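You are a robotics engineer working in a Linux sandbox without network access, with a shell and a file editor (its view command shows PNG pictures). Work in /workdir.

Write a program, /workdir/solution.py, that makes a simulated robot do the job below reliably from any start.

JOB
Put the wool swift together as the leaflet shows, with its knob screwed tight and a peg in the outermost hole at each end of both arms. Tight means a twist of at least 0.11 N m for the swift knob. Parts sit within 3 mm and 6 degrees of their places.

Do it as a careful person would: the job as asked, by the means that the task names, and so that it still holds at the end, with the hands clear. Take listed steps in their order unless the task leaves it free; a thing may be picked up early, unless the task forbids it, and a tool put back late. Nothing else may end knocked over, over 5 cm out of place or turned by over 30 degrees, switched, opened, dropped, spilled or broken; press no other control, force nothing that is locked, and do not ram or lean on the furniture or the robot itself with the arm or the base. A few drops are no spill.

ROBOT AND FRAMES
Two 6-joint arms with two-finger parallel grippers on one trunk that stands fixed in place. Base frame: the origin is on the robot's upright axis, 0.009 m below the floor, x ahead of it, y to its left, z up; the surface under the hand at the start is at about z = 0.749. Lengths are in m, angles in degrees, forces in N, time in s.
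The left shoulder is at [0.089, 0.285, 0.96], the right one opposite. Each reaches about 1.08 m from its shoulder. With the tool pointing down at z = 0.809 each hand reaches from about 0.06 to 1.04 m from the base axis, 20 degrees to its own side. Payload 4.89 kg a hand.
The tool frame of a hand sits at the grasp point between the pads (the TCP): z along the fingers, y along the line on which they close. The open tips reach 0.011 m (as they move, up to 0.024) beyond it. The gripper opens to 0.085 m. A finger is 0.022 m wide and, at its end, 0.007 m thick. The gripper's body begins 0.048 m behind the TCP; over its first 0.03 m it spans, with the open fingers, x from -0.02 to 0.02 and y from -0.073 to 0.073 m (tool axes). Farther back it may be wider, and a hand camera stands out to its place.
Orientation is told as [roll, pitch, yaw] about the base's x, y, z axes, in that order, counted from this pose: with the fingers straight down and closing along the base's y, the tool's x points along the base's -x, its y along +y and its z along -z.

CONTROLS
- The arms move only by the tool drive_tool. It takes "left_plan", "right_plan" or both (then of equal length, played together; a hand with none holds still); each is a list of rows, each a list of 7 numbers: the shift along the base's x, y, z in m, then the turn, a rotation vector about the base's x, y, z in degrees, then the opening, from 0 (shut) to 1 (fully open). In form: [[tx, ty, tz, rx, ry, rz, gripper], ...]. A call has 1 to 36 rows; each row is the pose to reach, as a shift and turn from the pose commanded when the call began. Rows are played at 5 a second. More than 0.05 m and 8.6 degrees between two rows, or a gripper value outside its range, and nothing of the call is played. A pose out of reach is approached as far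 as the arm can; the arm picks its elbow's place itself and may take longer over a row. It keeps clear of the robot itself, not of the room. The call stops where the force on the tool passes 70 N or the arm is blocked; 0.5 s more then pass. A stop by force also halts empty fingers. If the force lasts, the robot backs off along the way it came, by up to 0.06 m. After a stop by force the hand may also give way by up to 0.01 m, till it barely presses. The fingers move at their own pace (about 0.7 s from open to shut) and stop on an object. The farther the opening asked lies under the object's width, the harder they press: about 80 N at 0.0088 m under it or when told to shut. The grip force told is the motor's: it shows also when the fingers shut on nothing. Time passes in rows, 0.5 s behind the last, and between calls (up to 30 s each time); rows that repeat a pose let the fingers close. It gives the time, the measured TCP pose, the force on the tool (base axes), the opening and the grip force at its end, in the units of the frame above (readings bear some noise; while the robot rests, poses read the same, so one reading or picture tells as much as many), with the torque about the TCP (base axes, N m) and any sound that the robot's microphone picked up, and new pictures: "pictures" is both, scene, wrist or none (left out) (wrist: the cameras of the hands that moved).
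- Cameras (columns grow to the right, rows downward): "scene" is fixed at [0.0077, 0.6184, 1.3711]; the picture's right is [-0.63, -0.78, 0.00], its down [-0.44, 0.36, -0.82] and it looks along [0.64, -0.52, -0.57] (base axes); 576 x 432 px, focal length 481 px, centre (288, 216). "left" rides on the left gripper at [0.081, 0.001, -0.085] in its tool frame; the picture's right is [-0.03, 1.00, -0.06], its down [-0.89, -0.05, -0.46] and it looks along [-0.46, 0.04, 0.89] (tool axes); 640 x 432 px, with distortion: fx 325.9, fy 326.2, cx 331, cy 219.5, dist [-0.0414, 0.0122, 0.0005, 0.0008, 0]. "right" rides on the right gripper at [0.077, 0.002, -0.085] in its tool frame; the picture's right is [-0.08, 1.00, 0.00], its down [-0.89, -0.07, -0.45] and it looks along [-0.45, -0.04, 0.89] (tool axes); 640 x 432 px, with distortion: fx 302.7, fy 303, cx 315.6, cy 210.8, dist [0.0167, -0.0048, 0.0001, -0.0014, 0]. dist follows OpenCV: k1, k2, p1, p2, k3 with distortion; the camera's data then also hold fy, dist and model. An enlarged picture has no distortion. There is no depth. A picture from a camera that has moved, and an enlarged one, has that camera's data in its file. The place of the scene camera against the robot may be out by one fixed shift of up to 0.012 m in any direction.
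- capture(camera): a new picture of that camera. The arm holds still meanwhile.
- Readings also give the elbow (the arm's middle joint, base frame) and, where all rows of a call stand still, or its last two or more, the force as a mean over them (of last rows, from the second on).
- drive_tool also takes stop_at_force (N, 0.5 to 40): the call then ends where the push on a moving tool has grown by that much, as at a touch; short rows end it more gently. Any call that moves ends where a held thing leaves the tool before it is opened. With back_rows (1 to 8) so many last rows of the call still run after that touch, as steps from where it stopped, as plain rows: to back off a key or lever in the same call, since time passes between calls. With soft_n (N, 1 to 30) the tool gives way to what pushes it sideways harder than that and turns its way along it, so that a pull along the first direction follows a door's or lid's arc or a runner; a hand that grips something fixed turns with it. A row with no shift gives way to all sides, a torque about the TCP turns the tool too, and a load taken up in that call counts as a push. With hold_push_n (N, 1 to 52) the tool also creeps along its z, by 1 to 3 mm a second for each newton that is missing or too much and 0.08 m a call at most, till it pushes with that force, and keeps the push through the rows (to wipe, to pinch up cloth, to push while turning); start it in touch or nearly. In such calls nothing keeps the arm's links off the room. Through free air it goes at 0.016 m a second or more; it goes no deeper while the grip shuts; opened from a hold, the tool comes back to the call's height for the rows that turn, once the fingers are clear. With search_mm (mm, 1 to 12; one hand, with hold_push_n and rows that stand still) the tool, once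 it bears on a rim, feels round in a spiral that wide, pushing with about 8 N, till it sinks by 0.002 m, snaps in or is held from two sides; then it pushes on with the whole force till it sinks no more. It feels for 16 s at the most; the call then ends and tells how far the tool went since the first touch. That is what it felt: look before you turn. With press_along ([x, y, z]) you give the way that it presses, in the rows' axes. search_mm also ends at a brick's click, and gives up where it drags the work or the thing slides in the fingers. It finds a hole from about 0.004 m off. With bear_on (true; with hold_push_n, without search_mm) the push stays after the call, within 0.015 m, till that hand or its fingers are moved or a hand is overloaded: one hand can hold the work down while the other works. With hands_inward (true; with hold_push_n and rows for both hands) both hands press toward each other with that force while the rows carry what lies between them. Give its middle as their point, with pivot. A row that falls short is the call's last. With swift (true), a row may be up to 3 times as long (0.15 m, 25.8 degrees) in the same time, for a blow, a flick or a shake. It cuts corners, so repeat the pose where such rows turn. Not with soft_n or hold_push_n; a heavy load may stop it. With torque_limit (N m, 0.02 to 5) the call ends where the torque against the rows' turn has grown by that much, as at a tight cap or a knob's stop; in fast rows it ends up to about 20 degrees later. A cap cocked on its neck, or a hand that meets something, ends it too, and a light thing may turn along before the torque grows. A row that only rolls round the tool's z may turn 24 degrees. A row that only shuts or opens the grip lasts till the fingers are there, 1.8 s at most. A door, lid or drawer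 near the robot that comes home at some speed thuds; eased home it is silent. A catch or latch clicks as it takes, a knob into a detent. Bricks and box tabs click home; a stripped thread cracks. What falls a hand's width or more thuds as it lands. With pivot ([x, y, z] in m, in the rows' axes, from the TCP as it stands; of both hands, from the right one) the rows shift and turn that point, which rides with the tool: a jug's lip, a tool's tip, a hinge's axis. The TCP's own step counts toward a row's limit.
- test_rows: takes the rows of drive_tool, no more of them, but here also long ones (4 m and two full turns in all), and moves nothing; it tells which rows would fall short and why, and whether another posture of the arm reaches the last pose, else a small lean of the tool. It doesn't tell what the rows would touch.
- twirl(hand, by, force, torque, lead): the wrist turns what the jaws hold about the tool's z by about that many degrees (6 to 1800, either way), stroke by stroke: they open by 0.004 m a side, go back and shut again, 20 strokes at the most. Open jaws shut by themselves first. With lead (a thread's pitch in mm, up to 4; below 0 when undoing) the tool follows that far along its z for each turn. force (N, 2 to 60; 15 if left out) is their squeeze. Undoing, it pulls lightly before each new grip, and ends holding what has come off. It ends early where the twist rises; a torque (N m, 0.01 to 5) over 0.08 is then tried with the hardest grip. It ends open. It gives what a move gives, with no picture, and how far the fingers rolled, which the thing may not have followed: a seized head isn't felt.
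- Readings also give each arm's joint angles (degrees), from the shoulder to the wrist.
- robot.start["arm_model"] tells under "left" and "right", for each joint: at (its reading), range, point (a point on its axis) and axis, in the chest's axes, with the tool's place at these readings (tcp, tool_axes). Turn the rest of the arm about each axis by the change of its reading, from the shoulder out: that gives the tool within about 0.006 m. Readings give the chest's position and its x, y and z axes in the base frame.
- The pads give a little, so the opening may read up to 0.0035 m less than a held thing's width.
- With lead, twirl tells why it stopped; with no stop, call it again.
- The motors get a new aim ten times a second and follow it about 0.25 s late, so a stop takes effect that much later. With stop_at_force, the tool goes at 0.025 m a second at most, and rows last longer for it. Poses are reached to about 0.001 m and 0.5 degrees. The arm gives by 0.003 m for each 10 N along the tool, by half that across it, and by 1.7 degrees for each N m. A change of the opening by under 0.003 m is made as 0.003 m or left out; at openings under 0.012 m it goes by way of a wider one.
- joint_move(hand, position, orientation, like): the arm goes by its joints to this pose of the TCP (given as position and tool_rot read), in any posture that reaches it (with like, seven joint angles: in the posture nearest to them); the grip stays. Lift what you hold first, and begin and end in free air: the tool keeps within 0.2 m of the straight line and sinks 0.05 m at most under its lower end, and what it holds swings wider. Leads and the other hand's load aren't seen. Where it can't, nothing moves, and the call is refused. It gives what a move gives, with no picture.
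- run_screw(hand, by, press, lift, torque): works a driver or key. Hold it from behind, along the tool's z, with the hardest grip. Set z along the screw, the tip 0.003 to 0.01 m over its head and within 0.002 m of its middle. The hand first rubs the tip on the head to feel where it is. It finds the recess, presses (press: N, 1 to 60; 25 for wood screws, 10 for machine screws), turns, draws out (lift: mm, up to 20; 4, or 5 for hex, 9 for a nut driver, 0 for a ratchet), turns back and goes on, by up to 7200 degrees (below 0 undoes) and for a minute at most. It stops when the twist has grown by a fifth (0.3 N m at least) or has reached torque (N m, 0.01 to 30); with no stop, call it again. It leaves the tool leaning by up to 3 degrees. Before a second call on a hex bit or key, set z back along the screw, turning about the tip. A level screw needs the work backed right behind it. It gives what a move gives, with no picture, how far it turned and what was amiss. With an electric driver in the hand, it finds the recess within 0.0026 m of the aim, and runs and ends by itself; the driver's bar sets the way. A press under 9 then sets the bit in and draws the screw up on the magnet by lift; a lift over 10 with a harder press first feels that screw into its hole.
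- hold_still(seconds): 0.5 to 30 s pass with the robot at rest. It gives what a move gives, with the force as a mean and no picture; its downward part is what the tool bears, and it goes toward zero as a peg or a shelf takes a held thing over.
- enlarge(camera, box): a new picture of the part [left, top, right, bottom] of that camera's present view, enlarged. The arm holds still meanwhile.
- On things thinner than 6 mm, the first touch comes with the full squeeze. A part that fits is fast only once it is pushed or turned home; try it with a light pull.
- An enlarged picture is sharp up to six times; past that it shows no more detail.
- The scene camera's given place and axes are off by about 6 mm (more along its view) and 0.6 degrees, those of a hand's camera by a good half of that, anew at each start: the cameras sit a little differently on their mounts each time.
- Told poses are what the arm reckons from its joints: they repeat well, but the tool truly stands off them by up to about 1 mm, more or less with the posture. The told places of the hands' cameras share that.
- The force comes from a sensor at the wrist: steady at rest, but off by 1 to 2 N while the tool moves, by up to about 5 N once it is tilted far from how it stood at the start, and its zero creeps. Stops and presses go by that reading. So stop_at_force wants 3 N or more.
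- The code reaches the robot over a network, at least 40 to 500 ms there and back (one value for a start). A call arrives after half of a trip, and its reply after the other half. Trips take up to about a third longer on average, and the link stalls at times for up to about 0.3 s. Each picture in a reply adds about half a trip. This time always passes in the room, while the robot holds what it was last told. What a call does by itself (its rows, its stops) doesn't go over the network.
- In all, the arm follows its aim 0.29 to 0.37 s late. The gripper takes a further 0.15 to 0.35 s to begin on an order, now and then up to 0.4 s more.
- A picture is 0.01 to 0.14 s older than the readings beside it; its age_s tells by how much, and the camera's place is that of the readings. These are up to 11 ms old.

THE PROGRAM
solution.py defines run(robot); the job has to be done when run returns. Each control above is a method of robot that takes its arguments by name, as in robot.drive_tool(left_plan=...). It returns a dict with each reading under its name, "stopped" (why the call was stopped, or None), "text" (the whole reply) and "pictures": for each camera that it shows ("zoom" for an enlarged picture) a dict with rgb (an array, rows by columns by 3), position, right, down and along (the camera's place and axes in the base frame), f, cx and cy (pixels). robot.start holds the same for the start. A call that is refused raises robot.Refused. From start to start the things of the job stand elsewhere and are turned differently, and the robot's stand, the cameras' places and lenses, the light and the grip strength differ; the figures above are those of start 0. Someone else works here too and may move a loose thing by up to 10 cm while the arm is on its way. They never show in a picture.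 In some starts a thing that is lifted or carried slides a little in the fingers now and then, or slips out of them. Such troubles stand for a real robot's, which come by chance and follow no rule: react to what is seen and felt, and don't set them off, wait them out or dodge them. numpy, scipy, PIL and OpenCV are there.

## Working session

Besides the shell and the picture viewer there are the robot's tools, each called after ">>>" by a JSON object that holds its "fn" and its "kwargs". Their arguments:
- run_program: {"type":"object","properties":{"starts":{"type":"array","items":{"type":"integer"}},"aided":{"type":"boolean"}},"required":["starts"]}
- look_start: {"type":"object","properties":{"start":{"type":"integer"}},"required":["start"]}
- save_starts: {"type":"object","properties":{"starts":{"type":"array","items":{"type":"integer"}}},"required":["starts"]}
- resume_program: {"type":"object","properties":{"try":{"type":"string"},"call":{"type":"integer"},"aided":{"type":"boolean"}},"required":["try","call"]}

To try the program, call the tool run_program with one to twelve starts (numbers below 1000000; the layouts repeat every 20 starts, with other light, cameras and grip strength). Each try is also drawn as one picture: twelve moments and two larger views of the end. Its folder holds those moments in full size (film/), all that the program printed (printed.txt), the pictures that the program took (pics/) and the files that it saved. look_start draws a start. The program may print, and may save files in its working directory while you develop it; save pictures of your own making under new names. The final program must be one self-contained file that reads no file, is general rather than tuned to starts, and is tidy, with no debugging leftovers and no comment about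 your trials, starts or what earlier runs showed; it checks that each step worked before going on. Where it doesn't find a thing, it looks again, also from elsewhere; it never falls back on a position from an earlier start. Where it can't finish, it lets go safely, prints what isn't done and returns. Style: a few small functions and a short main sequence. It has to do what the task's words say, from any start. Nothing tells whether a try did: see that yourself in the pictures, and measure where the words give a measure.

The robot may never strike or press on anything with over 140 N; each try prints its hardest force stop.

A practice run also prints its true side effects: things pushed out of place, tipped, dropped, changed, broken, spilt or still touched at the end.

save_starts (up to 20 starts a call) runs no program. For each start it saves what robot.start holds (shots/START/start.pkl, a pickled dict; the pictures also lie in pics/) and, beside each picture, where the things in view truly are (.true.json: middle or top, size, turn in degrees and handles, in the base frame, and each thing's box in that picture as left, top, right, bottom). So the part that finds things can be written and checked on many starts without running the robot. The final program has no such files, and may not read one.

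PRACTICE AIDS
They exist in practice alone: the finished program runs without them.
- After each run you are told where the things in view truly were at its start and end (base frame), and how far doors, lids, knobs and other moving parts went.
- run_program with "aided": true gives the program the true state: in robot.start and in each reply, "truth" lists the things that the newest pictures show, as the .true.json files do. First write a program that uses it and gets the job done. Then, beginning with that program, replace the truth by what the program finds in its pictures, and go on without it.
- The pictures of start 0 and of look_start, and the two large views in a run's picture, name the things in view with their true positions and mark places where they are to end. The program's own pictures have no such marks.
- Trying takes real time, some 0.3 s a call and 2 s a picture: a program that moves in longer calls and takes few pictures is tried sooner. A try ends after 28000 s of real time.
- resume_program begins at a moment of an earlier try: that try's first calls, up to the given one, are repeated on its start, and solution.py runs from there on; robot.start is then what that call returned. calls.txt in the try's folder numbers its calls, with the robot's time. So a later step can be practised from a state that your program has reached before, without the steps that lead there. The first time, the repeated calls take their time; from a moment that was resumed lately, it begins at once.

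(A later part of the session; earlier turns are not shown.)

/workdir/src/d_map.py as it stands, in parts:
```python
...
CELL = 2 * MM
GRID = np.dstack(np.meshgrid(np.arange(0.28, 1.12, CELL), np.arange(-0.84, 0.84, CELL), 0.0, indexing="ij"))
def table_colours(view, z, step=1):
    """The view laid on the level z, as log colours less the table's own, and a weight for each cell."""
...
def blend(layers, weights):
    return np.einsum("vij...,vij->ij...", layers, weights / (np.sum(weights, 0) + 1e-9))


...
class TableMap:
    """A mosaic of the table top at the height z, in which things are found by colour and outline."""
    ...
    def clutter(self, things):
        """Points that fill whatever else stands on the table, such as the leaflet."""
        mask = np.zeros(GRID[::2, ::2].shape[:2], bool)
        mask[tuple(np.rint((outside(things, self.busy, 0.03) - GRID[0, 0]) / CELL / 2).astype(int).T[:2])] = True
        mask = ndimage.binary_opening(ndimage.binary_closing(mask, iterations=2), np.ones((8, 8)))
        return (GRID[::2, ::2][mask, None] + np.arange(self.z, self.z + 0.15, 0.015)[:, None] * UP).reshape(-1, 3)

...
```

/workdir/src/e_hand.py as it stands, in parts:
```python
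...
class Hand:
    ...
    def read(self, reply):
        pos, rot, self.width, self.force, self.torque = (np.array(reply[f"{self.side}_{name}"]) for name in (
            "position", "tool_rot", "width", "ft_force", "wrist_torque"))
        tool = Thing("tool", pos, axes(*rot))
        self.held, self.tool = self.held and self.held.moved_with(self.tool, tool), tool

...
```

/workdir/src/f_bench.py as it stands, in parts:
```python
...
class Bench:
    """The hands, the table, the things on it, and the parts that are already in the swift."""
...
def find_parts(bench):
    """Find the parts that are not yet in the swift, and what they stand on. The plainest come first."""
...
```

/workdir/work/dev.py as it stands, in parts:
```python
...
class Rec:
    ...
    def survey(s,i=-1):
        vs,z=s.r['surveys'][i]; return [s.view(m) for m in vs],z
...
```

```bash
cd /workdir && cat src/g_handling.py src/g_zfallen.py
```

```text
# ---------------------------------------------------------------- handling parts

# Shifts (mm) along and across the fingers and turns (degrees) to try where a part catches.
WIGGLES = [(0, 0, 0), (0.5, 0, 0.7), (-0.5, 0, -0.7), (0, 0.5, 1.4), (0, -0.5, -1.4),
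           (1.1, 0, 0), (-1.1, 0, 0), (0, 1.1, 0), (0, -1.1, 0)]


def travel(bench, hand, pose, ray=UP):
    """Move to where a ray from a pose is high enough to pass over the kit, and if need be over the leaflet."""
    for other in bench.hands:
        if other is not hand:
            other.park()
    hang = np.linalg.norm(hand.tool.pos - hand.held.base) + 0.01 if hand.held else FINGER_TIP
    for top in (max(thing.pos[2] for thing in bench.loose + bench.swift), bench.level + 0.25):
        goal = replace(pose, pos=pose.pos + ray * (top + hang + 0.02 - pose.pos[2]))
        if on_map(bench.room, np.zeros((1, 3)), hand.sweep(goal)[:, ::3].reshape(-1, 3), 0).min() > 0.02:
            break
    hand.rise(goal.pos[2])
    hand.go(goal)


def descend(hand, pose):
    if hand.feel_to(pose, step=0.005):
        raise Trouble(f"the {hand.side} hand met something on its way down")


def ease_out(hand):
    """Draw a peg out of an arm, slowly so as not to tip that."""
    hand.go(hand.tool.raised(0.02), 0.001)


def free_turn(bench, angle):
    """As much of a turn as the swift's arms can make without meeting anything."""
    tall = np.concatenate([bench.clutter, *(peg.bulk() for peg in bench.lying("peg"))])
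    tall = tall[tall[:, 2] < bench.level + 0.05]

    def free(turn):
        return all(np.all(arm.turned(turn).distance(tall) > 0.012) for arm in bench.arms)
    return [0, *takewhile(free, np.linspace(0.1, 1, 10) * angle)][-1]


def turn_arms(bench, aside=0):
    """Nudge the arms, with the open fingers astride of one, to so many degrees off their pose in the leaflet."""
    angle = len(bench.arms) == 2 and free_turn(bench, wrap(bench.swift[0].yaw + 45 + aside - bench.arms[1].yaw, 90))
    if abs(angle) > 4.5:
        hand, arm, _ = plan_grip(bench, bench.arms[1])
        tool, play = grip_pose(arm.beside(arm.kind, 42)), 7.2 * np.sign(angle) / arm.scale
        hand.opening = arm.size[1] + 0.024
        travel(bench, hand, tool)
        descend(hand, tool)
        for turn, step in ((play, 1), (0.1 * angle, 0.3), (0.8 * angle, 1.1), (0.1 * angle, 0.3), (-play, 1.5)):
            hand.swing(turn, bench.spindle.pos, step)
        bench.shift_swift(arm, arm.turned(angle), STACK.index("lower arm"))


def uncover(bench, reason):
    """Give a part up for now. Where that keeps happening it may lie under the swift's arms, so they are turned."""
    turn_arms(bench, next(bench.arm_turns))
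    raise Trouble(reason)


def side_view(bench, hand, thing, yaw, side):
    near, far = (viewpoint(thing.pos, spin(yaw * UP), distance, 0.3 * side) for distance in (0, 1))
    travel(bench, hand, near, far.pos - near.pos)
    return hand.look(thing)


def side_views(bench, hand, thing, yaw):
    """Two close-ups of a thing, which together also tell its height."""
    return [side_view(bench, hand, thing, yaw, side) for side in (-1, 1)]


def yaw_doubt(thing):
    """How far a thing may be turned from where it is expected, as far as that shows."""
    return 0, 0, 15 if thing.kind == "knob" else 1.5 * (thing.kind in BARS)


def lobe_turns(thing):
    """The thing and, if it is the knob, the same turned by half a lobe."""
    return [thing, thing.turned(22.5)] if thing.kind == "knob" else [thing]


def look_alikes(kind):
    return next(kinds for kinds in (FEET, ARMS, [kind]) if kind in kinds)


def resting(bench, part, place, tilt, yaw):
    """The part as it rests on the table with its middle over a place and its top tilted away from the yaw."""
    part = replace(part, rot=axes(0, -tilt, yaw))
    part = replace(part, pos=part.pos + place - part.middle)
    return part.raised(bench.level - part.bulk()[:, 2].min())


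def crooked(views, peg):
    """A peg that has dropped back askew into its hole, and how well the views show that."""
    rots = [axes(0, -18, yaw) for yaw in range(0, 360, 30)]
    guesses = [replace(peg, pos=peg.pos + (rot[:, 2] - UP) * peg.size[2] + 6 * MM * UP, rot=rot) for rot in rots]
    peg, support = best_fit(views, guesses, shift=(6, 6, 2), turn=(4, 4, 0))
    return peg.pitched(), support


def identify(bench, thing, seat=None):
    """Measure a thing that the map shows, and tell it from its twin. None if it is not there."""
    hand, way, _ = plan_grip(bench, thing, seat)
    views = side_views(bench, hand, thing, way.yaw)
    guesses = [replace(pose, kind=kind) for pose in lobe_turns(thing) for kind in look_alikes(thing.kind)]
    if thing.kind in ("washer", "knob"):
        guesses.append(resting(bench, thing, thing.pos, 180 * (thing.kind == "knob"), 0))
    part, support = best_fit(views, guesses, shift=(5 if thing.kind in STACK else 8, 4, 1), turn=yaw_doubt(thing))
    if thing.kind == "peg" and support < 0.5:
        part, support = crooked(views, thing)
    bench.forget(thing)
    if support < (0.35 if part.kind in BARS else 0.43) or part.tilt > 90:
        bench.mistaken += [thing] * (thing.kind in STACK)
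        return None
    for twin in bench.lying(part.kind):
        twin.kind = thing.kind
    bench.loose.append(part)
    return part


def locate(bench, kind, seat=None):
    """The loose part of this kind that lies nearest to the swift."""
    def rank(thing):
        return thing.kind != kind, min((other.distance(thing.pos) for other in bench.swift), default=0)
    for thing in sorted(bench.lying(*look_alikes(kind)), key=rank):
        part = identify(bench, thing, seat)
        if part and part.kind == kind:
            return part
    return recover(bench, kind)


def reach_round(bench, hand, part):
    """Bring the open fingers round a part, making sure that it is still there. Returns it as last seen."""
    tool = grip_pose(part)
    hand.opening = part.size[1] + 2 * FINGER_GAP
    travel(bench, hand, tool)
    descend(hand, tool.raised(part.pos[2] + FINGER_TIP + 0.012 - tool.pos[2]))
    part = measure([hand.look(part)], part, shift=(2, 2, 0), turn=yaw_doubt(part))
    descend(hand, grip_pose(part))
    return part


def fetch(bench, part, seat):
    """Take a loose part. Returns the hand that holds it, and the seat turned to suit that hand."""
    hand, way, seat = plan_grip(bench, part, seat)
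    if not clear_of_swift(bench, way, grip_pose(way)):
        uncover(bench, f"the {part.kind} lies too close to the swift")
    hand.shut_on(reach_round(bench, hand, way))
    bench.forget(part)
    if part.base[2] < bench.level + 0.035:
        bench.taken_from = hand.held
    else:
        ease_out(hand)
    return hand, seat


def check_hold(hand):
    """Measure how the part sits in the fingers. It counts as having slid only if that fits clearly better."""
    part, views = hand.held, [hand.look(hand.held)]
    firm, support = fit(part, views, (2, 0.5, 1), (0.5, 1.5 * (part.kind not in BARS), 0.3))
    sunk = [part.raised(-depth) for depth in (0, 0.01, 0.02) if depth < part.size[2]]
    slid, rival = best_fit(views, sunk, shift=(7, 0.5, 6), turn=(0.5, 7, 0.3))
    hand.held = (part, firm, slid)[np.argmax([0.3, support, rival - 0.12])]


def poise(hand, entry):
    """Bring the held part, however it sits in the fingers, to a little above the pose in which it enters its place."""
    descend(hand, hand.bringing(entry.raised(0.03)))
    check_hold(hand)
    descend(hand, hand.bringing(entry.raised(0.012)))


def lower(hand, z):
    """Lower the held part till it rests, and tell whether its lower end got down to the height z."""
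    gap, before = hand.held.base[2] - z, np.inf
    with suppress(Slip):
        while 2.5 * MM < gap < before - 2 * MM:
            hand.feel_to(hand.tool.raised(-gap - 5 * MM))
            gap, before = hand.held.base[2] - z, gap
    return gap < 5 * MM or not hand.held


def put(bench, hand, seat, z):
    """Lower the held part on to its seat, over or into something that begins at the height z."""
    travel(bench, hand, hand.bringing(seat))
    for x, y, turn in WIGGLES:
        entry = seat.standing_at(z).changed(np.array([x, y, 0, 0, 0, turn, 0]))
        poise(hand, entry)
        hand.aim(lambda: entry.base, 0.55 * MM)
        if lower(hand, seat.base[2]):
            return
        hand.rise(hand.bringing(entry).pos[2] + 0.03)
    raise Trouble(f"the {seat.kind} did not go down to its place")


def set_down(bench, hand, place):
    """Put the held part on the table, or back on its rest."""
    put(bench, hand, place, place.base[2] + (TENON * place.mm if place.kind == "peg" else 0.003))
    hand.release()
    bench.loose.append(place)


def clear_way(bench, seat, site):
    """Set aside the parts that lie where a bar of the swift has to go."""
    for thing in in_the_way(bench, seat):
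        part = identify(bench, thing)
        if not part:
            raise Trouble(f"the {thing.kind} is no longer where it was")
        set_down(bench, *fetch(bench, part, free_place(bench, part, plan_grip(bench, part)[0], site)))


def let_go(bench):
    """Put back what a hand still holds, or failing that lay it down where it is, and open the fingers."""
    for hand in bench.hands:
        if hand.held:
            with suppress(Trouble, hand.robot.Refused):
                set_down(bench, hand, bench.taken_from)
        if hand.held:
            lower(hand, bench.level)
        hand.release()



# ---------------------------------------------------------------- fallen parts

def find_fallen(bench, hand, spot):
    """The round part that lies at a spot on the map, whichever way up. None if there is none."""
    views = side_views(bench, hand, spot, hand.easy_yaw(spot.pos))
    part = replace(spot, kind=spot.kind.split()[-1])
    guesses = [resting(bench, part, spot.pos, tilt, spot.yaw + yaw) for tilt in TILTS[part.kind]
               for yaw in range(0, 360, 30 if tilt % 180 and part.kind != "peg" else 180)]
    along = max(6, SIZES[part.kind][2] / 8)
    part, _ = best_fit(views, guesses, shift=(6, 6, along), turn=np.add((6, 6, 0), yaw_doubt(part)))
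    part, support = fit(part, views, shift=(1, 1, 1), turn=np.add((2, 2, 0), yaw_doubt(part)))
    return part if support > 0.5 else None


def leaning_grips(bench, part, lean):
    """The poses in which the tool can hold a fallen part, leaning so far to its camera's side and the part's top."""
    holds = [(25 * (part.kind == "peg"), 0, 0)]
    if part.kind == "peg" and not lean:
        holds = product((25, 0, -20, 45), (0, -5, 5), (0, 180))
    for along, across, turn in holds:
        rot = axes(0, -lean, bearing(part.rot[:, 1]) - 90 + turn)
        tool = Thing("tool", part.middle + part.rot @ (0, across, along) * part.mm + 0.016 * rot[:, 2], rot)
        yield tool.raised(max(0, bench.level + 2.5 * MM - gripper_bulk(tool, part)[:, 2].min()))


def take_fallen(bench, hand, part, lean):
    """Grip a fallen part across its axis. The finger tips may come down on what it lies on."""
    part = part.pitched()
    tools = [tool for tool in leaning_grips(bench, part, lean) if clear_of_swift(bench, part, tool)]
    if not tools:
        uncover(bench, f"the fallen {part.kind} lies too close to the swift")
    tool = min(tools, key=partial(awkwardness(bench, part), hand, part))
    hand.opening = part.size[1] + 2 * FINGER_GAP
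    travel(bench, hand, tool)
    descend(hand, tool.raised(0.012))
    if hand.feel_to(tool):
        hand.go(hand.tool.raised(0.004))
    hand.shut_on(part)
    bench.taken_from = hand.held = hand.held.pitched()


def tip_over(bench, hand, tilt, taker):
    """Lay the held part down with this tilt where the taker can get at it, and see how it has come to rest."""
    cost, place = awkwardness(bench, None), open_place(bench, hand, taker)

    def rating(pose):
        return cost(hand, pose, hand.bringing(pose)) + cost(taker, pose, next(leaning_grips(bench, pose, LEAN)))
    goal = min((resting(bench, hand.held, place, tilt, yaw) for yaw in range(0, 360, 15)), key=rating)
    travel(bench, hand, hand.bringing(goal))
    hand.feel_to(hand.bringing(goal), step=0.005)
    hand.release()
    return find_fallen(bench, taker, Thing(f"fallen {goal.kind}", goal.middle, hand.tool.upright().rot, goal.scale))


def put_in_block(bench, hand):
    """Stand the held peg in a hole at one end of the block."""
    cost, block = awkwardness(bench, None), bench.lying("peg block")[0]

    def seats_in(end):
        return [peg_in(end).turned(angle) for angle in range(0, 360, 15)]

    def rating(seat):
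        return cost(hand, seat, hand.bringing(seat))
    end = min((block.turned(angle).beside("block end", 75) for angle in (0, 180)),
              key=lambda end: min(map(rating, seats_in(end))))
    end = measure(side_views(bench, hand, end, hand.easy_yaw(end.pos)), end, shift=(6, 6, 1), turn=(0, 0, 2))
    set_down(bench, hand, min(seats_in(end), key=rating))
    return identify(bench, bench.loose[-1])


def stand_up(bench, hand, part):
    """Get a fallen part upright. The hand can lean only one way where it lies, so it is moved to an open place."""
    kind = part.kind
    for lean in (0, LEAN, LEAN, LEAN):
        if part and part.tilt > 6:
            take_fallen(bench, hand, part, lean)
            if kind != "peg":
                part = tip_over(bench, hand, max(0, part.tilt - lean - (90 - LEAN)), hand)
            elif lean:
                part = put_in_block(bench, hand)
            else:
                part, hand = tip_over(bench, hand, 90, bench.peg_hand), bench.peg_hand
    if not part or part.tilt > 6:
        raise Trouble(f"the fallen {kind} could not be stood up")
    bench.forget(part)
    bench.loose.append(part.upright())
    return bench.loose[-1]


def push_over(bench, spot):
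    """Lay a bar that has landed on its edge on its proper face, by a rising push with the shut fingers."""
    hand, way, _ = plan_grip(bench, spot)
    _, width, height = way.size
    rots = [axes(roll, 0, way.yaw) for roll in (-90, 90)]
    guesses = [replace(way, pos=way.base + (width * UP + height * rot[:, 2]) / 2, rot=rot) for rot in rots]
    bar = measure(side_views(bench, hand, way, way.yaw), *guesses, shift=(6, 1, 6), turn=(3, 1.5, 0))
    edge = bar.pos + way.rot @ (0.045, 0, width / 2 + FINGER_TIP - 0.007)
    start, end = (Thing("tool", edge + gap * (bar.rot[:, 2] - 0.35 * UP), way.rot) for gap in (0.02, -0.02))
    hand.opening = 0
    travel(bench, hand, start)
    descend(hand, start)
    hand.feel_to(end, force=10)
    bench.mistaken.clear()


def recover(bench, kind):
    """Look for a part that has fallen over, first where an upright one seemed to be, and set it right."""
    spots = [thing for thing in bench.mistaken if thing.kind in look_alikes(kind)]
    if spots and kind in BARS:
        push_over(bench, replace(spots[0], kind=kind))
        raise Trouble(f"the {kind} had to be laid flat")
    for _ in range((len(spots) + 3) * (kind in TILTS)):
        spot = replace(spots.pop(), kind=f"fallen {kind}") if spots else bench.find(f"fallen {kind}")
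        hand = plan_grip(bench, spot, bench.lying("peg block")[0] if kind == "peg" else None)[0]
        if part := find_fallen(bench, hand, spot):
            return stand_up(bench, hand, part)
        bench.mistaken.append(spot)
    uncover(bench, f"no {kind} was seen")
```

```bash
cd /workdir && cat src/h_job.py src/z_debug.py && cat build.sh
```

```text
# ---------------------------------------------------------------- the job

# Where to aim a peg (mm): out along the arm, as it catches more easily on the hole's inner side, and across it.
PEG_AIMS = [(0.15, 0), (0.3, 0), (0.2, 0.4), (0.2, -0.4), (0, 0), (0.2, 0.8), (0.2, -0.8)]


def seesaw(bench, thing, way):
    """The poses of a thing on an arm's end as a peg's weight tips that end down (1) or up (-1)."""
    hub = bench.arms[0]
    axis = way * heading(bearing(thing.pos - hub.pos) + 90)
    return [thing.moved_with(hub, replace(hub, rot=spin(angle * axis) @ hub.rot)) for angle in (0, 1.6, 3.2)]


def inspect(bench, seat, hand):
    """The part that sits on this seat, as measured in close-ups from one side or, failing that, another."""
    poses, sway = (seesaw(bench, seat, 1), 8) if seat.kind == "peg" else (lobe_turns(seat), 3)
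    for yaw in (seat.yaw, hand.easy_yaw(seat.pos) + 60):
        part, support = best_fit(side_views(bench, hand, seat, yaw), poses, shift=(sway, sway, 2), turn=yaw_doubt(seat))
        if support > 0.35 and any(abs(part.pos[2] - pose.pos[2]) < 3 * MM for pose in poses):
            return part
    raise Trouble(f"the {seat.kind} does not sit in its place")


def set_up_foot(bench):
    """Stand the spindle foot where there is room for the whole swift."""
    locate(bench, "lower arm")
    foot = locate(bench, "spindle foot")
    site = choose_site(bench, foot)
    clear_way(bench, site, site)
    if not np.allclose(site.placed(np.eye(3)), foot.placed(np.eye(3))):
        hand, site = fetch(bench, foot, site)
        put(bench, hand, site, bench.level + 0.003)
        hand.release()
        foot = inspect(bench, site, hand)
    bench.forget(foot)
    bench.swift.append(foot)


def next_seat(bench):
    seat = seats(bench.swift[0])[len(bench.swift)]
    if seat.kind == "knob":
        return seat.standing_at(bench.spindle.pos[2] - 4 * MM)
    return replace(seat, rot=bench.swift[-1].turned(90).rot) if seat.kind == "upper arm" else seat


def wound_back(hand, knob):
    """The knob, turned so that the hand on it has a whole stroke ahead."""
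    return knob.turned(hand.easy_yaw(knob.pos) + 162 - knob.yaw)


def stroke(hand):
    """Turn the held knob as far as the wrist goes, and tell whether it is tight. The push keeps the feet still."""
    resisted = any(hand.swing(-157.5, hand.held.pos, 4.5, hold_push_n=20, torque_limit=0.08) for _ in range(2))
    for _ in range(8 * resisted):
        if hand.torque[2] < TIGHT:
            hand.swing(-3, hand.held.pos, 0.8, hold_push_n=20)
    tight = hand.torque[2] >= TIGHT
    hand.drive(np.zeros((5, 6)), hold_push_n=2)
    return tight


def add_part(bench):
    """Put the next part of the stack on the spindle."""
    seat = next_seat(bench)
    part = locate(bench, seat.kind, seat)
    clear_way(bench, seat, bench.swift[0])
    hand, seat = fetch(bench, part, seat)
    if seat.kind == "knob":
        seat = wound_back(hand, seat)
    tip = measure(side_views(bench, hand, bench.spindle, seat.yaw), bench.spindle, shift=(3, 3, 0.7))
    seat = seat.moved_with(bench.spindle, tip)
    bench.shift_swift(bench.spindle, tip)
    put(bench, hand, seat, tip.pos[2])
    if seat.kind == "knob" and hand.held:
        stroke(hand)
    hand.release()
    bench.swift.append(inspect(bench, seat, hand))


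def tighten(bench):
    """Screw the knob down stroke by stroke."""
    hand, knob, _ = plan_grip(bench, bench.swift[-1])
    knob = wound_back(hand, reach_round(bench, hand, knob))
    for _ in range(12):
        hand.go(grip_pose(knob))
        hand.shut_on(knob)
        tight = stroke(hand)
        knob = replace(knob, pos=hand.held.pos * (1, 1, 0) + (knob.pos[2] - PITCH * 315 / 360) * UP)
        hand.release()
        if tight:
            break
    else:
        raise Trouble("the knob did not come tight")
    bench.swift[-1] = inspect(bench, seats(bench.swift[0])[-1], hand)
    bench.tight = True


def find_hole(bench, hand, level_hole, yaw):
    """An arm's hole as it is now. Its height comes from two clear looks along the arm, between which it may swing."""
    looks = []
    for side in (-1, 1, 2, -2):
        view = side_view(bench, hand, level_hole, yaw, side)
        hole, support = best_fit([view], seesaw(bench, level_hole, -1), shift=(4, 15, 1), turn=(0, 0, 5))
        if support > 0.6 and all(span(view.eye - eye) > 0.05 for eye, _ in looks):
            looks.append((view.eye, hole.pos))
        if len(looks) == 2:
            ways = np.column_stack([eye - seen for eye, seen in looks] + [hole.rot[:, 1]])
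            pos = hole.pos + ways[:, 1] * np.linalg.solve(ways, looks[0][1] - hole.pos)[1]
            slope = np.degrees((pos - level_hole.pos)[2] / span(pos - bench.spindle.pos))
            return replace(hole, pos=pos, rot=axes(0, -slope, hole.yaw))
    raise Trouble("an arm's hole was not seen where it should be")


def sight(hand, hole):
    """Measure the held peg's tip and the hole under it in one picture."""
    views = [hand.look(hole.raised(0.02))]
    hand.held = measure(views, hand.held, shift=(0.5, 0.5, 0))
    return measure(views, hole, shift=(1.5, 2, 1), turn=(0, 0, 0.5))


def enters(hand, hole, depth):
    """Sink the held peg's tip and tell whether it is in the hole. On the rim it tips the arm with hardly any force."""
    hand.feel_to(hand.tool.raised(hole.pos[2] - depth - hand.held.base[2]), step=0.001)
    seen, support = best_fit([hand.look(hole.raised(0.02))], (hole, hole.raised(-depth)), shift=(0.3, 0.3, 3))
    return support > 0.2 and abs(seen.pos[2] - hole.pos[2]) < 0.42 * depth


def holes(bench):
    """An inner hole of the upper arm, and the four outermost holes, again the upper arm's first."""
    lower_arm, upper_arm = bench.arms
    return [upper_arm.turned(180).beside("inner hole", INNER_CIRCLE), *arm_ends(upper_arm), *arm_ends(lower_arm)]


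def set_peg(bench, number):
    """Stand a peg in one of the holes, which the peg opposite may have raised."""
    peg = locate(bench, "peg", peg_in(holes(bench)[number]).turned(90))
    turn_arms(bench)
    level_hole = holes(bench)[number]
    hand, seat = fetch(bench, peg, peg_in(level_hole).turned(90))
    bench.swift.append(seat)
    for outward, across in PEG_AIMS:
        hole = find_hole(bench, hand, level_hole, seat.yaw)
        seat.pos = np.array([*hole.pos[:2], min(hole.pos[2], level_hole.pos[2] + 2 * MM) + seat.size[2]])
        travel(bench, hand, hand.bringing(seat))
        poise(hand, seat.standing_at(hole.pos[2]))
        hole = sight(hand, hole)
        hand.aim(lambda: sight(hand, hole).placed(np.array([outward, across, 0]) * MM), 0.3 * MM)
        if all(enters(hand, hole, depth * MM) for depth in (3.5, 6, 9.5)):
            hand.feel_to(hand.tool.raised(seat.pos[2] + 1.5 * MM - hand.held.pos[2]), step=0.0015)
            hand.release()
            return
        ease_out(hand)
    raise Trouble("a peg did not go into its hole")


def check_peg(bench, peg):
    """Count a peg as loose again if it stands askew or its hole is seen to be empty."""
    hand, way, _ = plan_grip(bench, peg)
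    try:
        inspect(bench, peg, hand)
    except Trouble:
        if not identify(bench, peg):
            find_hole(bench, hand, min(holes(bench), key=lambda hole: hole.distance(peg.pos)), way.yaw)
        bench.swift.remove(peg)


def empty_ends(bench):
    """The numbers of the outermost holes that have no peg, after another look at those that had one."""
    for peg in bench.swift[len(STACK):]:
        check_peg(bench, peg)
    return [number for number, hole in enumerate(holes(bench))
            if number and all(hole.distance(peg.pos) > 0 for peg in bench.swift[len(STACK):])]


def set_pegs(bench):
    """A lone peg at its end would tip the upper arm, so one of the lower arm's pegs first serves as a counterweight."""
    while ends := empty_ends(bench):
        if len(bench.swift) == len(STACK):
            set_peg(bench, 0)
        for end in ends[:-2]:
            set_peg(bench, end)
        inner_hole = holes(bench)[0]
        bench.swift = [part for part in bench.swift if inner_hole.distance(part.pos) > 0]
        bench.loose.append(peg_in(inner_hole).turned(90))
        for end in ends[-2:]:
            set_peg(bench, end)


def assemble(bench):
    """Do whatever is left of the job."""
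    if not bench.swift:
        set_up_foot(bench)
    while len(bench.swift) < len(STACK):
        add_part(bench)
        turn_arms(bench)
    if not bench.tight:
        tighten(bench)
    set_pegs(bench)
    turn_arms(bench)


def run(robot):
    bench = Bench(robot)
    for aside in (0, 0.04, -0.04, 0.02, -0.02, 0.06) * 2:
        try:
            survey(bench, aside)
            assemble(bench)
            break
        except (Trouble, robot.Refused) as trouble:
            print(f"Trouble: {trouble}.")
            let_go(bench)
    else:
        steps = [f"fit the {kind}" for kind in STACK[len(bench.swift):]] + ["tighten the knob"] * (not bench.tight)
        print("Not done:", *steps, "set all four pegs", sep="\n- ")
    for hand in bench.hands:
        hand.park()
    for hand in bench.hands:
        hand.go(hand.first_tool)


# ================================================================ development only
import pickle, time, traceback
np.set_printoptions(precision=4, suppress=True, linewidth=200)
_log = open("log.txt", "w"); _rec = {"fits": [], "surveys": []}
def log(*a): print(*a, file=_log, flush=True)
def _meta(v): return ({k: x for k, x in v.picture.items() if k != "rgb"}, v.mount.copy(), len(v.rgb))
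def _t(t): return (t.kind, t.pos.copy(), t.rot.copy(), t.scale)
_fit = fit
def fit(thing, views, *a, **kw):
    kw.update(zip(("shift", "turn", "scale"), a))
    t, q = _fit(thing, views, **kw)
    log("  FIT %d %s n=%d q=%.2f" % (len(_rec["fits"]), thing.kind, len(views), q), t.pos, "d", np.round(thing.local(t.pos) * 1000, 1),
        "r", np.round(Rotation.from_matrix(thing.rot.T @ t.rot).as_rotvec(degrees=True), 1), "yaw %.1f s %.3f" % (t.yaw, t.scale))
    _rec["fits"].append((_t(thing), [_meta(v) for v in views], kw, _t(t), q, traceback.extract_stack()[-2].name))
    return t, q
_drive = Hand.drive
def _logged_drive(self, rows, **kw):
    try: return _drive(self, rows, **kw)
    finally:
        r = self.reply
        log("%4d %6.1f %s n=%d" % (self.robot.calls, r["time_s"], self.side[0], len(rows)), self.tool.pos, r[self.side + "_tool_rot"], "w%.1f" % (self.width * 1000), "F", self.force, "Tz", self.torque[2],
            {k: v for k, v in kw.items() if k != "pivot"} or "", (r["stopped"] or "")[:110])
Hand.drive = _logged_drive
_read = Hand.read
def _kept_read(self, reply): self.reply = reply; _read(self, reply)
Hand.read = _kept_read
_map_init = TableMap.__init__
def _kept_map(self, views, z, *a): _rec["surveys"].append(([_meta(v) for v in views], z)); _map_init(self, views, z, *a)
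TableMap.__init__ = _kept_map
_find = TableMap.find
def _logged_find(self, kind, *a):
    t = _find(self, kind, *a); log("  MAP", kind, t.pos, "yaw %.0f score %.2f" % (t.yaw, self.score)); return t
TableMap.find = _logged_find
_calibrate = calibrate
def calibrate(hand, hole):
    p = _calibrate(hand, hole); log("CAL", hand.side, hand.mount, p.pos, p.scale); return p
class _Counted:
    def __init__(self, robot): self.r, self.calls, self.start, self.Refused = robot, 0, robot.start, robot.Refused
    def __getattr__(self, name):
        def call(**kw):
            self.calls += 1
            r = getattr(self.r, name)(**kw)
            for t in r.get("truth") or []:
                line = (t["name"], t["centre"], t["yaw"], t["tilt"], t["foot_top_z"])
                if str(line) not in _truths: _truths.add(str(line)); log("      TRUTH", *line)
            for k in r:
                if "sound" in k or "heard" in k: log("   SOUND", r[k]); print(self.calls, "sound", r[k])
            return r
        return call
_truths = set()
def _traced(name):
    f = globals()[name]
    def g(bench, *a, **kw):
        log("==", name, *[getattr(x, "kind", getattr(x, "side", x)) for x in a], "call", bench.hands[0].robot.calls)
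        if name in ("add_part", "set_peg", "straighten_arms"):
            _rec.setdefault("states", {})[bench.hands[0].robot.calls] = (name, bench.level, bench.scale, [h.mount.copy() for h in bench.hands], [_t(t) for t in bench.swift], [_t(t) for t in bench.loose])
        try: return f(bench, *a, **kw)
        except Trouble as t: log("!! TROUBLE in", name, t); raise
    globals()[name] = g
for _n in "turn_arms salvage survey locate fetch set_down put tighten inspect check_pegs set_peg add_part let_go set_up_foot stand_up take_fallen tip_over put_in_block find_fallen".split():
    if _n in globals(): _traced(_n)
_run = run
def run(robot):
    t0 = time.time(); robot = _Counted(robot)
    try: _run(robot)
    except Exception as e: print("CRASH", repr(e)[:300], [(f.name, f.lineno) for f in traceback.extract_tb(e.__traceback__)][1:]); log(traceback.format_exc())
    finally:
        pickle.dump(_rec, open("rec.pkl", "wb")); print("calls", robot.calls, "real %.0f s" % (time.time() - t0), "cpu %.0f" % time.process_time())
cd /workdir; cat src/[a-y]_*.py src/z_debug.py > solution.py; python -c "import ast;ast.parse(open('solution.py').read())"; wc -l solution.py
```

```bash
cd /workdir && cat src/b_shapes.py src/c_fit.py; cat work/ed.py work/busy.py work/brief.py
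```

```text
# ---------------------------------------------------------------- shapes

@dataclass(eq=False)
class Thing:
    """A thing with the middle of its top face, its axes and its scale."""
    kind: str
    pos: np.ndarray
    rot: np.ndarray
    scale: float = 1.0

    @property
    def mm(self):
        return self.scale * MM

    @property
    def size(self):
        return np.array(SIZES[self.kind]) * self.mm

    @property
    def yaw(self):
        return bearing(self.rot[:, 0])

    @property
    def tilt(self):
        return np.degrees(np.arctan2(span(self.rot[:, 2]), self.rot[2, 2]))

    @property
    def middle(self):
        return (self.pos + self.base) / 2

    @property
    def base(self):
        """The middle of its lower end."""
        return self.placed(-(self.size[2] + TENON * self.mm * (self.kind == "peg")) * UP)

    def placed(self, points):
        return self.pos + points @ self.rot.T

    def local(self, points):
        return (points - self.pos) @ self.rot

    def turned(self, angle):
        return replace(self, rot=spin(angle * UP) @ self.rot)

    def raised(self, height):
        return replace(self, pos=self.pos + height * UP)

    def standing_at(self, z):
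        return self.raised(z - self.base[2])

    def upright(self):
        return replace(self, rot=spin(self.yaw * UP))

    def pitched(self):
        """A round thing, turned about its own axis till its y axis is level."""
        return replace(self, rot=axes(0, -self.tilt, bearing(-self.rot[:, 2])))

    def beside(self, kind, x=0, z=0):
        """Another thing of the kit, so many mm along and above this one."""
        return replace(self, kind=kind, pos=self.placed(np.array([x, 0, z]) * self.mm))

    def moved_with(self, before, after):
        """The thing as it rides along with another one."""
        return replace(self, pos=after.placed(before.local(self.pos)), rot=after.rot @ before.rot.T @ self.rot)

    def changed(self, by):
        """The thing shifted (mm) and turned (degrees) in its own axes and scaled (%) by seven numbers."""
        return Thing(self.kind, self.placed(by[:3] * MM), self.rot @ spin(by[3:6]), self.scale + by[6] / 100)

    def distance(self, points):
        """How far the points are from the thing, seen from above."""
        offsets = abs(self.upright().local(points))
        if self.kind in PROFILES:
            return span(offsets) - self.size[0] / 2
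        return span(np.maximum(offsets - self.size / 2, 0))

    def bulk(self):
        """Points that fill the thing."""
        points = box_points(self.size * (-0.5, -0.5, -1), self.size * (0.5, 0.5, 0))
        return self.placed(points[span(points) < self.size[0] / 2 + 3 * MM])


def line(a, b, count):
    """An edge as short strokes, each a pair of points."""
    steps = (np.arange(count)[:, None, None] + np.array([[0.5], [0.51]])) / count
    return np.array(a) + steps * np.subtract(b, a)


def ring(radius, z, count=48, lobes=0.0):
    angle = (np.arange(count)[:, None] + np.array([0, 0.01])) * 2 * np.pi / count
    radius = radius * (1 - lobes * np.sin(4 * angle) ** 2)
    return np.stack([radius * np.cos(angle), radius * np.sin(angle), np.full_like(angle, z)], -1)


def round_shape(kind, eye):
    """The edges of a round thing as seen from the eye, and a test for being inside it."""
    corners, rims, walls = PROFILES[kind]
    radii, depths = np.transpose(corners)
    lobes = 0.095 * (kind == "knob")
    edges = [ring(radii[rim], -depths[rim], lobes=lobes * (radii[rim] == radii.max())) for rim in rims]
    if kind in ("spacer", "washer"):
        edges.append(ring(BORE + (1.15 if kind == "washer" else 0.85), 0, 24))
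    for wall, side in product(walls, (-1, 1)):
        graze = np.degrees(np.arccos(min(1, radii[wall] / span(eye))))
        flank = radii[wall] * heading(bearing(eye) + side * graze)
        count = int(4 * np.sqrt(depths[wall + 1] - depths[wall]))
        edges.append(line(flank - depths[wall] * UP, flank - depths[wall + 1] * UP, count))
    return np.concatenate(edges), lambda p: span(p) < np.interp(-p[..., 2], depths, radii * (1 - lobes), 0, 0)


def bar_shape(kind, _eye):
    """The edges of the notched middle of a bar, and a test for being inside it."""
    _, width, height = SIZES[kind]
    half, end = width / 2, 90
    notched, plain = (0, -height) if kind in ("spindle foot", "lower arm") else (-height, 0)
    edges = [] if kind == "spindle foot" else [ring(BORE, max(plain, -height / 2), 40)]
    for y in (-half, half):
        edges += [line((-end, y, plain), (end, y, plain), 48),
                  line((-end, y, notched), (-half, y, notched), 20),
                  line((half, y, notched), (end, y, notched), 20),
                  line((-half, y, -height / 2), (half, y, -height / 2), 12),
                  line((y, -half, notched), (y, half, notched), 16)]

    def inside(p):
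        notch = (abs(p[..., 0]) < half) & (abs(p[..., 2] - notched) < height / 2)
        return (abs(p[..., 1]) < half) & (abs(p[..., 2] + height / 2) < height / 2) & ~notch
    return np.concatenate(edges), inside


def hole_shape(kind, _eye):
    """The edges round a peg's hole in an arm or in the peg block."""
    end, half, _ = np.divide(SIZES[kind], 2)
    edges = [ring(BORE, 0)] + [line((end, -half, 0), (end, half, 0), 16)] * kind.endswith("end")
    edges += [line((-end, y, 0), (end, y, 0), 16) for y in (-half, half)]
    return np.concatenate(edges), lambda p: p[..., 2] < 0


SHAPES = {**dict.fromkeys(PROFILES, round_shape), **dict.fromkeys(BARS, bar_shape),
          **dict.fromkeys(("arm end", "inner hole", "block end"), hole_shape)}

# ---------------------------------------------------------------- measuring in close-ups

class View:
    """A picture without distortion; mount is the camera's error, shared by all of its pictures."""

    def __init__(self, picture, mount):
        self.picture, self.mount = picture, mount
        self.focal = np.array([picture["f"], picture.get("fy", picture["f"])])
        self.centre = np.array([picture["cx"], picture["cy"]])
        self.rgb = picture["rgb"]
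        if "dist" in picture:
            lens = np.vstack([np.column_stack([np.diag(self.focal), self.centre]), UP])
            self.rgb = cv2.undistort(self.rgb, lens, np.array(picture["dist"], float))
        self.smooth = cv2.GaussianBlur(self.rgb.astype(np.float32), (0, 0), 1.0)

    def pose(self):
        told = np.column_stack([self.picture[name] for name in ("right", "down", "along")])
        return self.picture["position"] + told @ self.mount[:3] * MM, told @ spin(self.mount[3:])

    @property
    def eye(self):
        return self.pose()[0]

    def project(self, points):
        eye, rot = self.pose()
        seen = (points - eye) @ rot
        return self.centre + self.focal * seen[..., :2] / np.maximum(seen[..., 2:], MM)

    def shows(self, pixels, margin=4):
        return np.all((pixels > margin) & (pixels < np.array(self.rgb.shape[1::-1]) - margin), -1)

    def pixels_per_mm(self, point):
        return self.focal[0] * MM / np.linalg.norm(point - self.eye)

    def edge_field(self):
        """Thin edges, as vectors at twice the angle of their normals, so that polarity drops out."""
        gx, gy = (cv2.Sobel(self.smooth, -1, *order) / 8 for order in ((1, 0), (0, 1)))
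        field = np.dstack([(gx * gx - gy * gy).sum(2), 2 * (gx * gy).sum(2)])
        field = cv2.GaussianBlur(field, (0, 0), 1.0)
        strength = np.sqrt(np.linalg.norm(field, axis=2))
        floor = 5 * np.median(strength) + 1
        return field / (cv2.dilate(strength, np.ones((7, 7))) ** 2 + floor ** 2)[..., None], floor


def sample(image, pixels):
    flat = pixels.reshape(len(pixels), -1, 2).astype(np.float32)
    values = cv2.remap(image, flat, None, cv2.INTER_LINEAR, borderMode=cv2.BORDER_REPLICATE)
    return values.reshape(*pixels.shape[:-1], -1)


def outline(thing, view):
    """Pixels and normals of the thing's visible edges, and how the pixels follow its seven numbers."""
    eye = thing.local(view.eye) / thing.mm
    strokes, inside = SHAPES[thing.kind](thing.kind, eye)
    rays = strokes[:, 0] + np.geomspace(0.002, 0.5, 20)[:, None, None] * (eye - strokes[:, 0])
    drawn, *nudged = (view.project(other.placed(strokes * other.mm))
                      for other in (thing, *map(thing.changed, 0.01 * np.eye(7))))
    keep = ~inside(rays).any(0) & view.shows(drawn[:, 0])
    along = (drawn[:, 1] - drawn[:, 0])[keep]
    normals = along[:, ::-1] * (1, -1) / (np.linalg.norm(along, axis=1, keepdims=True) + 1e-12)
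    return drawn[keep, 0], normals, np.stack(nudged - drawn, -1)[keep, 0] * 100


def search(thing, views, fields, spread):
    """Rough fit: a shrinking swarm of guesses, scored on less and less blurred edges."""
    random = np.random.default_rng(0)
    outlines = [outline(thing, view) for view in views]
    best = np.zeros((1, 7))
    for share in (1, 0.3, 0.15, 0.08, 0.04):
        guesses = best[random.integers(len(best), size=4000)] + random.normal(size=(4000, 7)) * spread * share
        guesses[:len(best)] = best
        score = -0.004 * ((guesses / np.maximum(spread, 1e-6)) ** 2).sum(1)
        for view, field, (pixels, normals, slopes) in zip(views, fields, outlines):
            if len(pixels):
                blur = max(2.0, 0.15 * share * max(spread[:3].max(), 4) * view.pixels_per_mm(thing.pos))
                doubled = np.column_stack([normals[:, 0] ** 2 - normals[:, 1] ** 2, 2 * normals.prod(1)])
                shifted = pixels + np.tensordot(guesses, slopes, (1, 2))
                found = sample(cv2.GaussianBlur(field, (0, 0), blur), shifted)
                score += (found * doubled).sum(2).mean(1) * blur / 1.5 / len(views)
        best = guesses[np.argsort(-score)[:int(10 + 60 * share)]]
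    return best[0]


def nearest_edges(view, pixels, normals, reach, floor):
    """How far along each normal the nearest clear edge lies, in pixels, and how clear it is."""
    steps = np.arange(-int(reach) - 2, int(reach) + 3)
    along = np.arange(-3, 4, 1.5)[:, None] * (normals[:, ::-1] * (1, -1))[:, None, None]
    strips = sample(view.smooth, pixels[:, None, None] + steps[:, None, None] * normals[:, None, None] + along)
    slope = np.linalg.norm(np.gradient(strips.mean(2), axis=1), axis=2)
    before, here, after = slope[:, :-2], slope[:, 1:-1], slope[:, 2:]
    clear = (here >= before) * (here > after) * here ** 2 / (here ** 2 + floor ** 2)
    best = np.argmax(clear * here ** 0.3 * np.exp(-(steps[1:-1] / reach) ** 2), 1)
    before, here, after, clear = (a[np.arange(len(best)), best] for a in (before, here, after, clear))
    return steps[1:-1][best] + np.clip((after - before) / (4 * here - 2 * before - 2 * after + 1e-6), -1, 1), clear


def fit(thing, views, shift=(0, 0, 0), turn=(0, 0, 0), scale=0):
    """Fit the thing's outline to the views, given how far off it may be (mm, degrees, %).

    Returns the fitted thing and the share of its outline that lies on edges in the worst view.
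    """
    spread = np.array([*shift, *turn, scale], float)
    fields, floors = zip(*(view.edge_field() for view in views))
    change = search(thing, views, fields, spread)
    thing, change = thing.changed(change), change / np.maximum(spread, 1e-9)
    for reach_mm in (1.2, 0.9, 0.7, 0.5, 0.5):
        matrix, vector, support = np.eye(7), -change, []
        for view, floor in zip(views, floors):
            pixels, normals, slopes = outline(thing, view)
            if len(pixels) < 20:
                return thing, 0.0
            reach = max(2.5, reach_mm * view.pixels_per_mm(thing.pos))
            gaps, clear = nearest_edges(view, pixels, normals, reach, floor / 2)
            weights = clear / (1 + (2.5 * gaps / reach) ** 2) ** 2
            rows = np.einsum("nk,nkp->np", normals, slopes) * spread
            matrix = matrix + rows.T * weights @ rows / reach ** 2
            vector = vector + rows.T * weights @ gaps / reach ** 2
            support.append(np.mean((clear > 0.4) & (abs(gaps) < 0.6 * reach)))
        step = np.linalg.solve(matrix, vector)
        thing, change = thing.changed(step * spread), change + step
    return thing, min(support)


def best_fit(views, guesses, **spread):
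    return max((fit(guess, views, **spread) for guess in guesses), key=lambda found: found[1])


def measure(views, *guesses, least=0.3, **spread):
    """The thing fitted to the views, which have to show it."""
    thing, support = best_fit(views, guesses, **spread)
    if support < least:
        raise Trouble(f"the {thing.kind} was not seen where it should be")
    return thing

def sub(p,*pairs):
    p='/workdir/src/'+p; s=open(p).read()
    for a,b in pairs:
        if isinstance(a,tuple):
            i=s.index(a[0]); j=s.index(a[1],i) if a[1] else len(s); s=s[:i]+b+s[j:]
        else:
            assert s.count(a)==1,(p,a,s.count(a)); s=s.replace(a,b)
    open(p,'w').write(s)
exec(open('/workdir/work/dev.py').read())
ims=[]
for a in sys.argv[1:]:
    if '_' in a: R=Rec(a); continue
    vs,z=R.survey(int(a)); m=TableMap(vs,z)
    mask=np.zeros(GRID[::2,::2].shape[:2],bool)
    mask[tuple(np.rint((m.busy-GRID[0,0])/CELL/2).astype(int).T[:2])]=True
    big=ndimage.binary_opening(ndimage.binary_closing(mask,iterations=2),np.ones((18,18)))
    im=np.dstack([mask*120+big*100,m.layers['white'][::2,::2]*255,(m.inland[::2,::2]>0)*80]).astype(np.uint8)[::-1,::-1]
    ims.append(cv2.resize(im,None,fx=1.6,fy=1.6))
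while len(ims)%2: ims.append(ims[0]*0)
Image.fromarray(np.vstack([np.hstack(ims[i:i+2]) for i in range(0,len(ims),2)])).save('/workdir/work/o.png')
"""brief.py RUN [from-call [to-call]] : compact log (best of consecutive fits, steps, stops)"""
import sys,re
run=sys.argv[1]; lo=int(sys.argv[2]) if len(sys.argv)>2 else 0; hi=int(sys.argv[3]) if len(sys.argv)>3 else 1e9
pat=sys.argv[4] if len(sys.argv)>4 else ''
call=0;t=0;grp=[];out=[]
def flush():
    global grp
    if grp:
        b=max(grp,key=lambda m:float(m[4])); 
        out.append("  %d t%.0f #%s %s q%s [%s] d[%s] y%s"%(call,t,b[1],b[2],b[4],' '.join(b[5].split()),' '.join(b[6].split()),b[8]))
    grp=[]
for l in open('/workdir/runs/%s/log.txt'%run):
    m=re.match(r"\s+FIT (\d+) (.*) n=(\d) q=(\S+) \[(.*?)\] d \[(.*?)\] r \[(.*?)\] yaw (\S+)",l)
    ok=lo<=call<=hi
    if m:
        if ok:
            if grp and grp[0][2]!=m[2]: flush()
            grp.append(m)
        continue
    flush()
    m=re.match(r"\s*(\d+)\s+([\d.]+) [lr] n=",l)
    if m:
        call=int(m[1]);t=float(m[2])
        if ok and 'stopped' in l: out.append(' '.join(l.split())[:75]+' STOP')
    elif ok and not re.match("== (fetch|let_go|put) ",l): out.append(l.rstrip()[:110])
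flush()
print('\n'.join(o for o in out if re.search(pat,o)))
```

```bash
cd /workdir && cat work/dev.py && ls runs | tail -30 && python work/brief.py 054_start105 0 100000 "MAP|TROUBLE" | head -60
```

```text
import json,glob,os,sys,pickle,time
from PIL import Image
for f in sorted(glob.glob('/workdir/src/[a-y]_*.py')): exec(compile(open(f).read(),f,'exec'))
np.set_printoptions(precision=4,suppress=True,linewidth=160)
def load(path,mount=None):
    p=json.load(open(path[:-4]+'.json')); p={k:(np.array(v) if isinstance(v,list) else v) for k,v in p.items()}
    p['rgb']=np.array(Image.open(path).convert('RGB')); return View(p,np.zeros(6) if mount is None else mount)
def overlay(view,*things,gain=1):
    im=np.clip(255*(view.rgb/255.)**(1/gain),0,255).astype(np.uint8).copy()
    for t,c in zip(things,[(255,255,0),(255,0,255),(0,255,255)]):
        for p in outline(t,view)[0]: cv2.circle(im,tuple(int(round(x*8)) for x in p),9,c,-1,cv2.LINE_AA,3)
    return im
def sheet(ims,name,cols=3,w=640):
    ims=[cv2.resize(i,(w,w*435//640),interpolation=cv2.INTER_AREA) for i in ims]
    while len(ims)%cols: ims.append(ims[0]*0)
    Image.fromarray(np.vstack([np.hstack(ims[i:i+cols]) for i in range(0,len(ims),cols)])).save('/workdir/work/'+name+'.png')
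class Rec:
    def __init__(s,run):
        s.run=glob.glob('/workdir/runs/'+run)[0] if not run.startswith('/') else run
        s.r=pickle.load(open(s.run+'/rec.pkl','rb')); s.idx={}
        for f in sorted(glob.glob(s.run+'/pics/*.json')):
            if f.endswith('true.json'): continue
            j=json.load(open(f)); s.idx[s.key(j)]=f[:-5]+'.png'
    def key(s,j): return tuple(np.round([*j['position'],*j['along'],j['cx'],j['cy'],j.get('age_s',0)],4))
    def view(s,m):
        v=load(s.idx[s.key(m[0])],m[1].copy()); v.rgb=v.rgb[:m[2]]; return v
    def fit(s,i):
        g,vs,kw,t,q,who=s.r['fits'][i]; return Thing(*g),[s.view(m) for m in vs],kw,Thing(*t),q
    def survey(s,i=-1):
        vs,z=s.r['surveys'][i]; return [s.view(m) for m in vs],z
def label(im,t): cv2.putText(im,t,(8,30),0,0.9,(0,255,255),2); return im
050_start127
050_start128
050_start129
050_start130
050_start131
050_start132
051_start100
051_start102
051_start103
051_start104
051_start105
051_start106
051_start107
051_start108
051_start109
051_start110
051_start111
051_start125
052_start102
053_start102
054_start103
054_start105
054_start106
054_start107
054_start110
054_start111
054_start112
054_start113
054_start114
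054_start115
  MAP lower arm [0.5317 0.155  0.7528] yaw 87 score 1.24
  MAP upper arm [0.6404 0.125  0.7528] yaw 93 score 1.17
  MAP lower arm [0.6401 0.125  0.7489] yaw 92 score 1.08
  MAP upper arm [0.532  0.157  0.7489] yaw 86 score 1.14
  MAP spindle foot [ 0.58   -0.297   0.7526] yaw 87 score 1.17
  MAP cross foot [0.7998 0.005  0.7526] yaw 105 score 1.07
  MAP peg block [ 0.814  -0.3723  0.7554] yaw 82 score 1.07
  MAP washer [0.857  0.18   0.7387] yaw -3 score 0.74
  MAP washer [0.851  0.126  0.7387] yaw 3 score 0.72
  MAP spacer [ 0.686  -0.176   0.7656] yaw -1 score 1.00
  MAP knob [ 0.6369 -0.336   0.7545] yaw 3 score 0.90
!! TROUBLE in add_part the washer slipped out of the fingers
  MAP lower arm [ 0.6019 -0.1215  0.8039] yaw 140 score 0.89
  MAP peg block [ 0.806  -0.3718  0.7554] yaw 84 score 1.03
  MAP washer [ 1.003  -0.44    0.7387] yaw 2 score 0.16
  MAP knob [ 0.6369 -0.336   0.7545] yaw 3 score 0.91
  MAP fallen washer [ 1.0032 -0.4481  0.7573] yaw 0 score 0.89
  MAP fallen washer [ 0.9708 -0.446   0.7573] yaw -0 score 0.55
  MAP fallen washer [ 1.0222 -0.4405  0.7573] yaw 134 score 0.38
!! TROUBLE in locate no washer was seen
!! TROUBLE in add_part no washer was seen
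  MAP lower arm [ 0.6018 -0.1201  0.8039] yaw 51 score 1.04
  MAP peg block [ 0.812  -0.3724  0.7554] yaw 86 score 1.05
  MAP washer [ 0.9931 -0.322   0.7387] yaw 4 score 0.11
  MAP knob [ 0.6369 -0.336   0.7545] yaw 3 score 0.90
!! TROUBLE in take_fallen the right hand met something on its way down
!! TROUBLE in stand_up the right hand met something on its way down
!! TROUBLE in locate the right hand met something on its way down
!! TROUBLE in add_part the right hand met something on its way down
  MAP lower arm [ 0.6018 -0.1201  0.8039] yaw 50 score 1.03
  MAP peg block [ 0.814  -0.3723  0.7554] yaw 82 score 1.05
  MAP washer [ 1.0051 -0.438   0.7387] yaw 2 score 0.16
  MAP knob [ 0.6369 -0.336   0.7545] yaw 3 score 0.90
  MAP fallen washer [ 0.9928 -0.4461  0.7573] yaw -2 score 0.74
  MAP fallen washer [ 0.959  -0.446   0.7573] yaw -2 score 0.58
  MAP fallen washer [ 1.0245 -0.447   0.7573] yaw 176 score 0.71
!! TROUBLE in locate no washer was seen
!! TROUBLE in add_part no washer was seen
  MAP lower arm [ 0.5995 -0.1197  0.8039] yaw 89 score 0.89
  MAP peg block [ 0.8138 -0.3738  0.7554] yaw 84 score 1.06
  MAP washer [ 0.9552 -0.4379  0.7387] yaw -1 score 0.20
  MAP knob [ 0.6369 -0.338   0.7545] yaw 3 score 0.81
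!! TROUBLE in take_fallen the right hand met something on its way down
!! TROUBLE in stand_up the right hand met something on its way down
!! TROUBLE in locate the right hand met something on its way down
!! TROUBLE in add_part the right hand met something on its way down
  MAP lower arm [ 0.6015 -0.1197  0.8039] yaw 90 score 0.87
  MAP peg block [ 0.808  -0.372   0.7554] yaw 83 score 1.03
  MAP washer [ 1.0051 -0.442   0.7387] yaw 2 score 0.15
  MAP knob [ 0.6369 -0.336   0.7545] yaw 3 score 0.73
  MAP fallen washer [ 0.9887 -0.4494  0.7573] yaw 169 score 0.69
  MAP fallen washer [ 0.9688 -0.4435  0.7573] yaw 25 score 0.44
!! TROUBLE in take_fallen the right hand met something on its way down
!! TROUBLE in stand_up the right hand met something on its way down
!! TROUBLE in locate the right hand met something on its way down
!! TROUBLE in add_part the right hand met something on its way down
  MAP lower arm [ 0.5995 -0.1197  0.8039] yaw 89 score 0.88
  MAP peg block [ 0.814  -0.3723  0.7554] yaw 82 score 1.07
  MAP washer [ 0.9552 -0.4381  0.7387] yaw 2 score 0.21
  MAP knob [ 0.6369 -0.338   0.7545] yaw 3 score 0.76
```

```bash
cd /workdir && cat > work/clut.py <<'EOF'
exec(open('/workdir/work/dev.py').read())
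import re
ims=[]
for a in sys.argv[1:]:
    R=Rec(a)
    vs,z=R.survey(1); m=TableMap(vs,z)
    st=R.r['states']; name,level,scale,mounts,swift,loose=st[min(st)]
    class B: pass
    b=Bench.__new__(Bench); b.swift=[];b.loose=[];b.mistaken=[];b.level=level;b.scale=scale;b.map=m
    class H:
        spare_reach=lambda s,p: np.ones(len(p))
    b.hands=[H()]
    find_parts(b)
    c=m.clutter(b.loose)
    colours,weights=map(np.array,zip(*(table_colours(v,z+0.015) for v in vs)))
    mos=np.clip(np.exp(blend(colours,weights))*70,0,255).astype(np.uint8)
    mask=np.zeros(GRID.shape[:2],np.uint8)
    ij=np.rint((c-GRID[0,0])/CELL).astype(int); mask[ij[:,0],ij[:,1]]=1
    mask=cv2.dilate(mask,np.ones((3,3)))
    cs=cv2.findContours(mask,cv2.RETR_LIST,cv2.CHAIN_APPROX_NONE)[0]
    mos=mos.copy(); cv2.drawContours(mos,cs,-1,(255,0,0),2)
    ims.append(cv2.resize(mos[::-1,::-1],None,fx=0.62,fy=0.62,interpolation=cv2.INTER_AREA))
while len(ims)%3: ims.append(ims[0]*0)
Image.fromarray(np.vstack([np.hstack(ims[i:i+3]) for i in range(0,len(ims),3)])).save('/workdir/work/o.png')
EOF
python work/clut.py 054_start105 054_start103 054_start106 054_start107 054_start110 054_start111 054_start112 054_start113 054_start114 054_start115 050_start128 050_start129
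```

```text
(no output)
```

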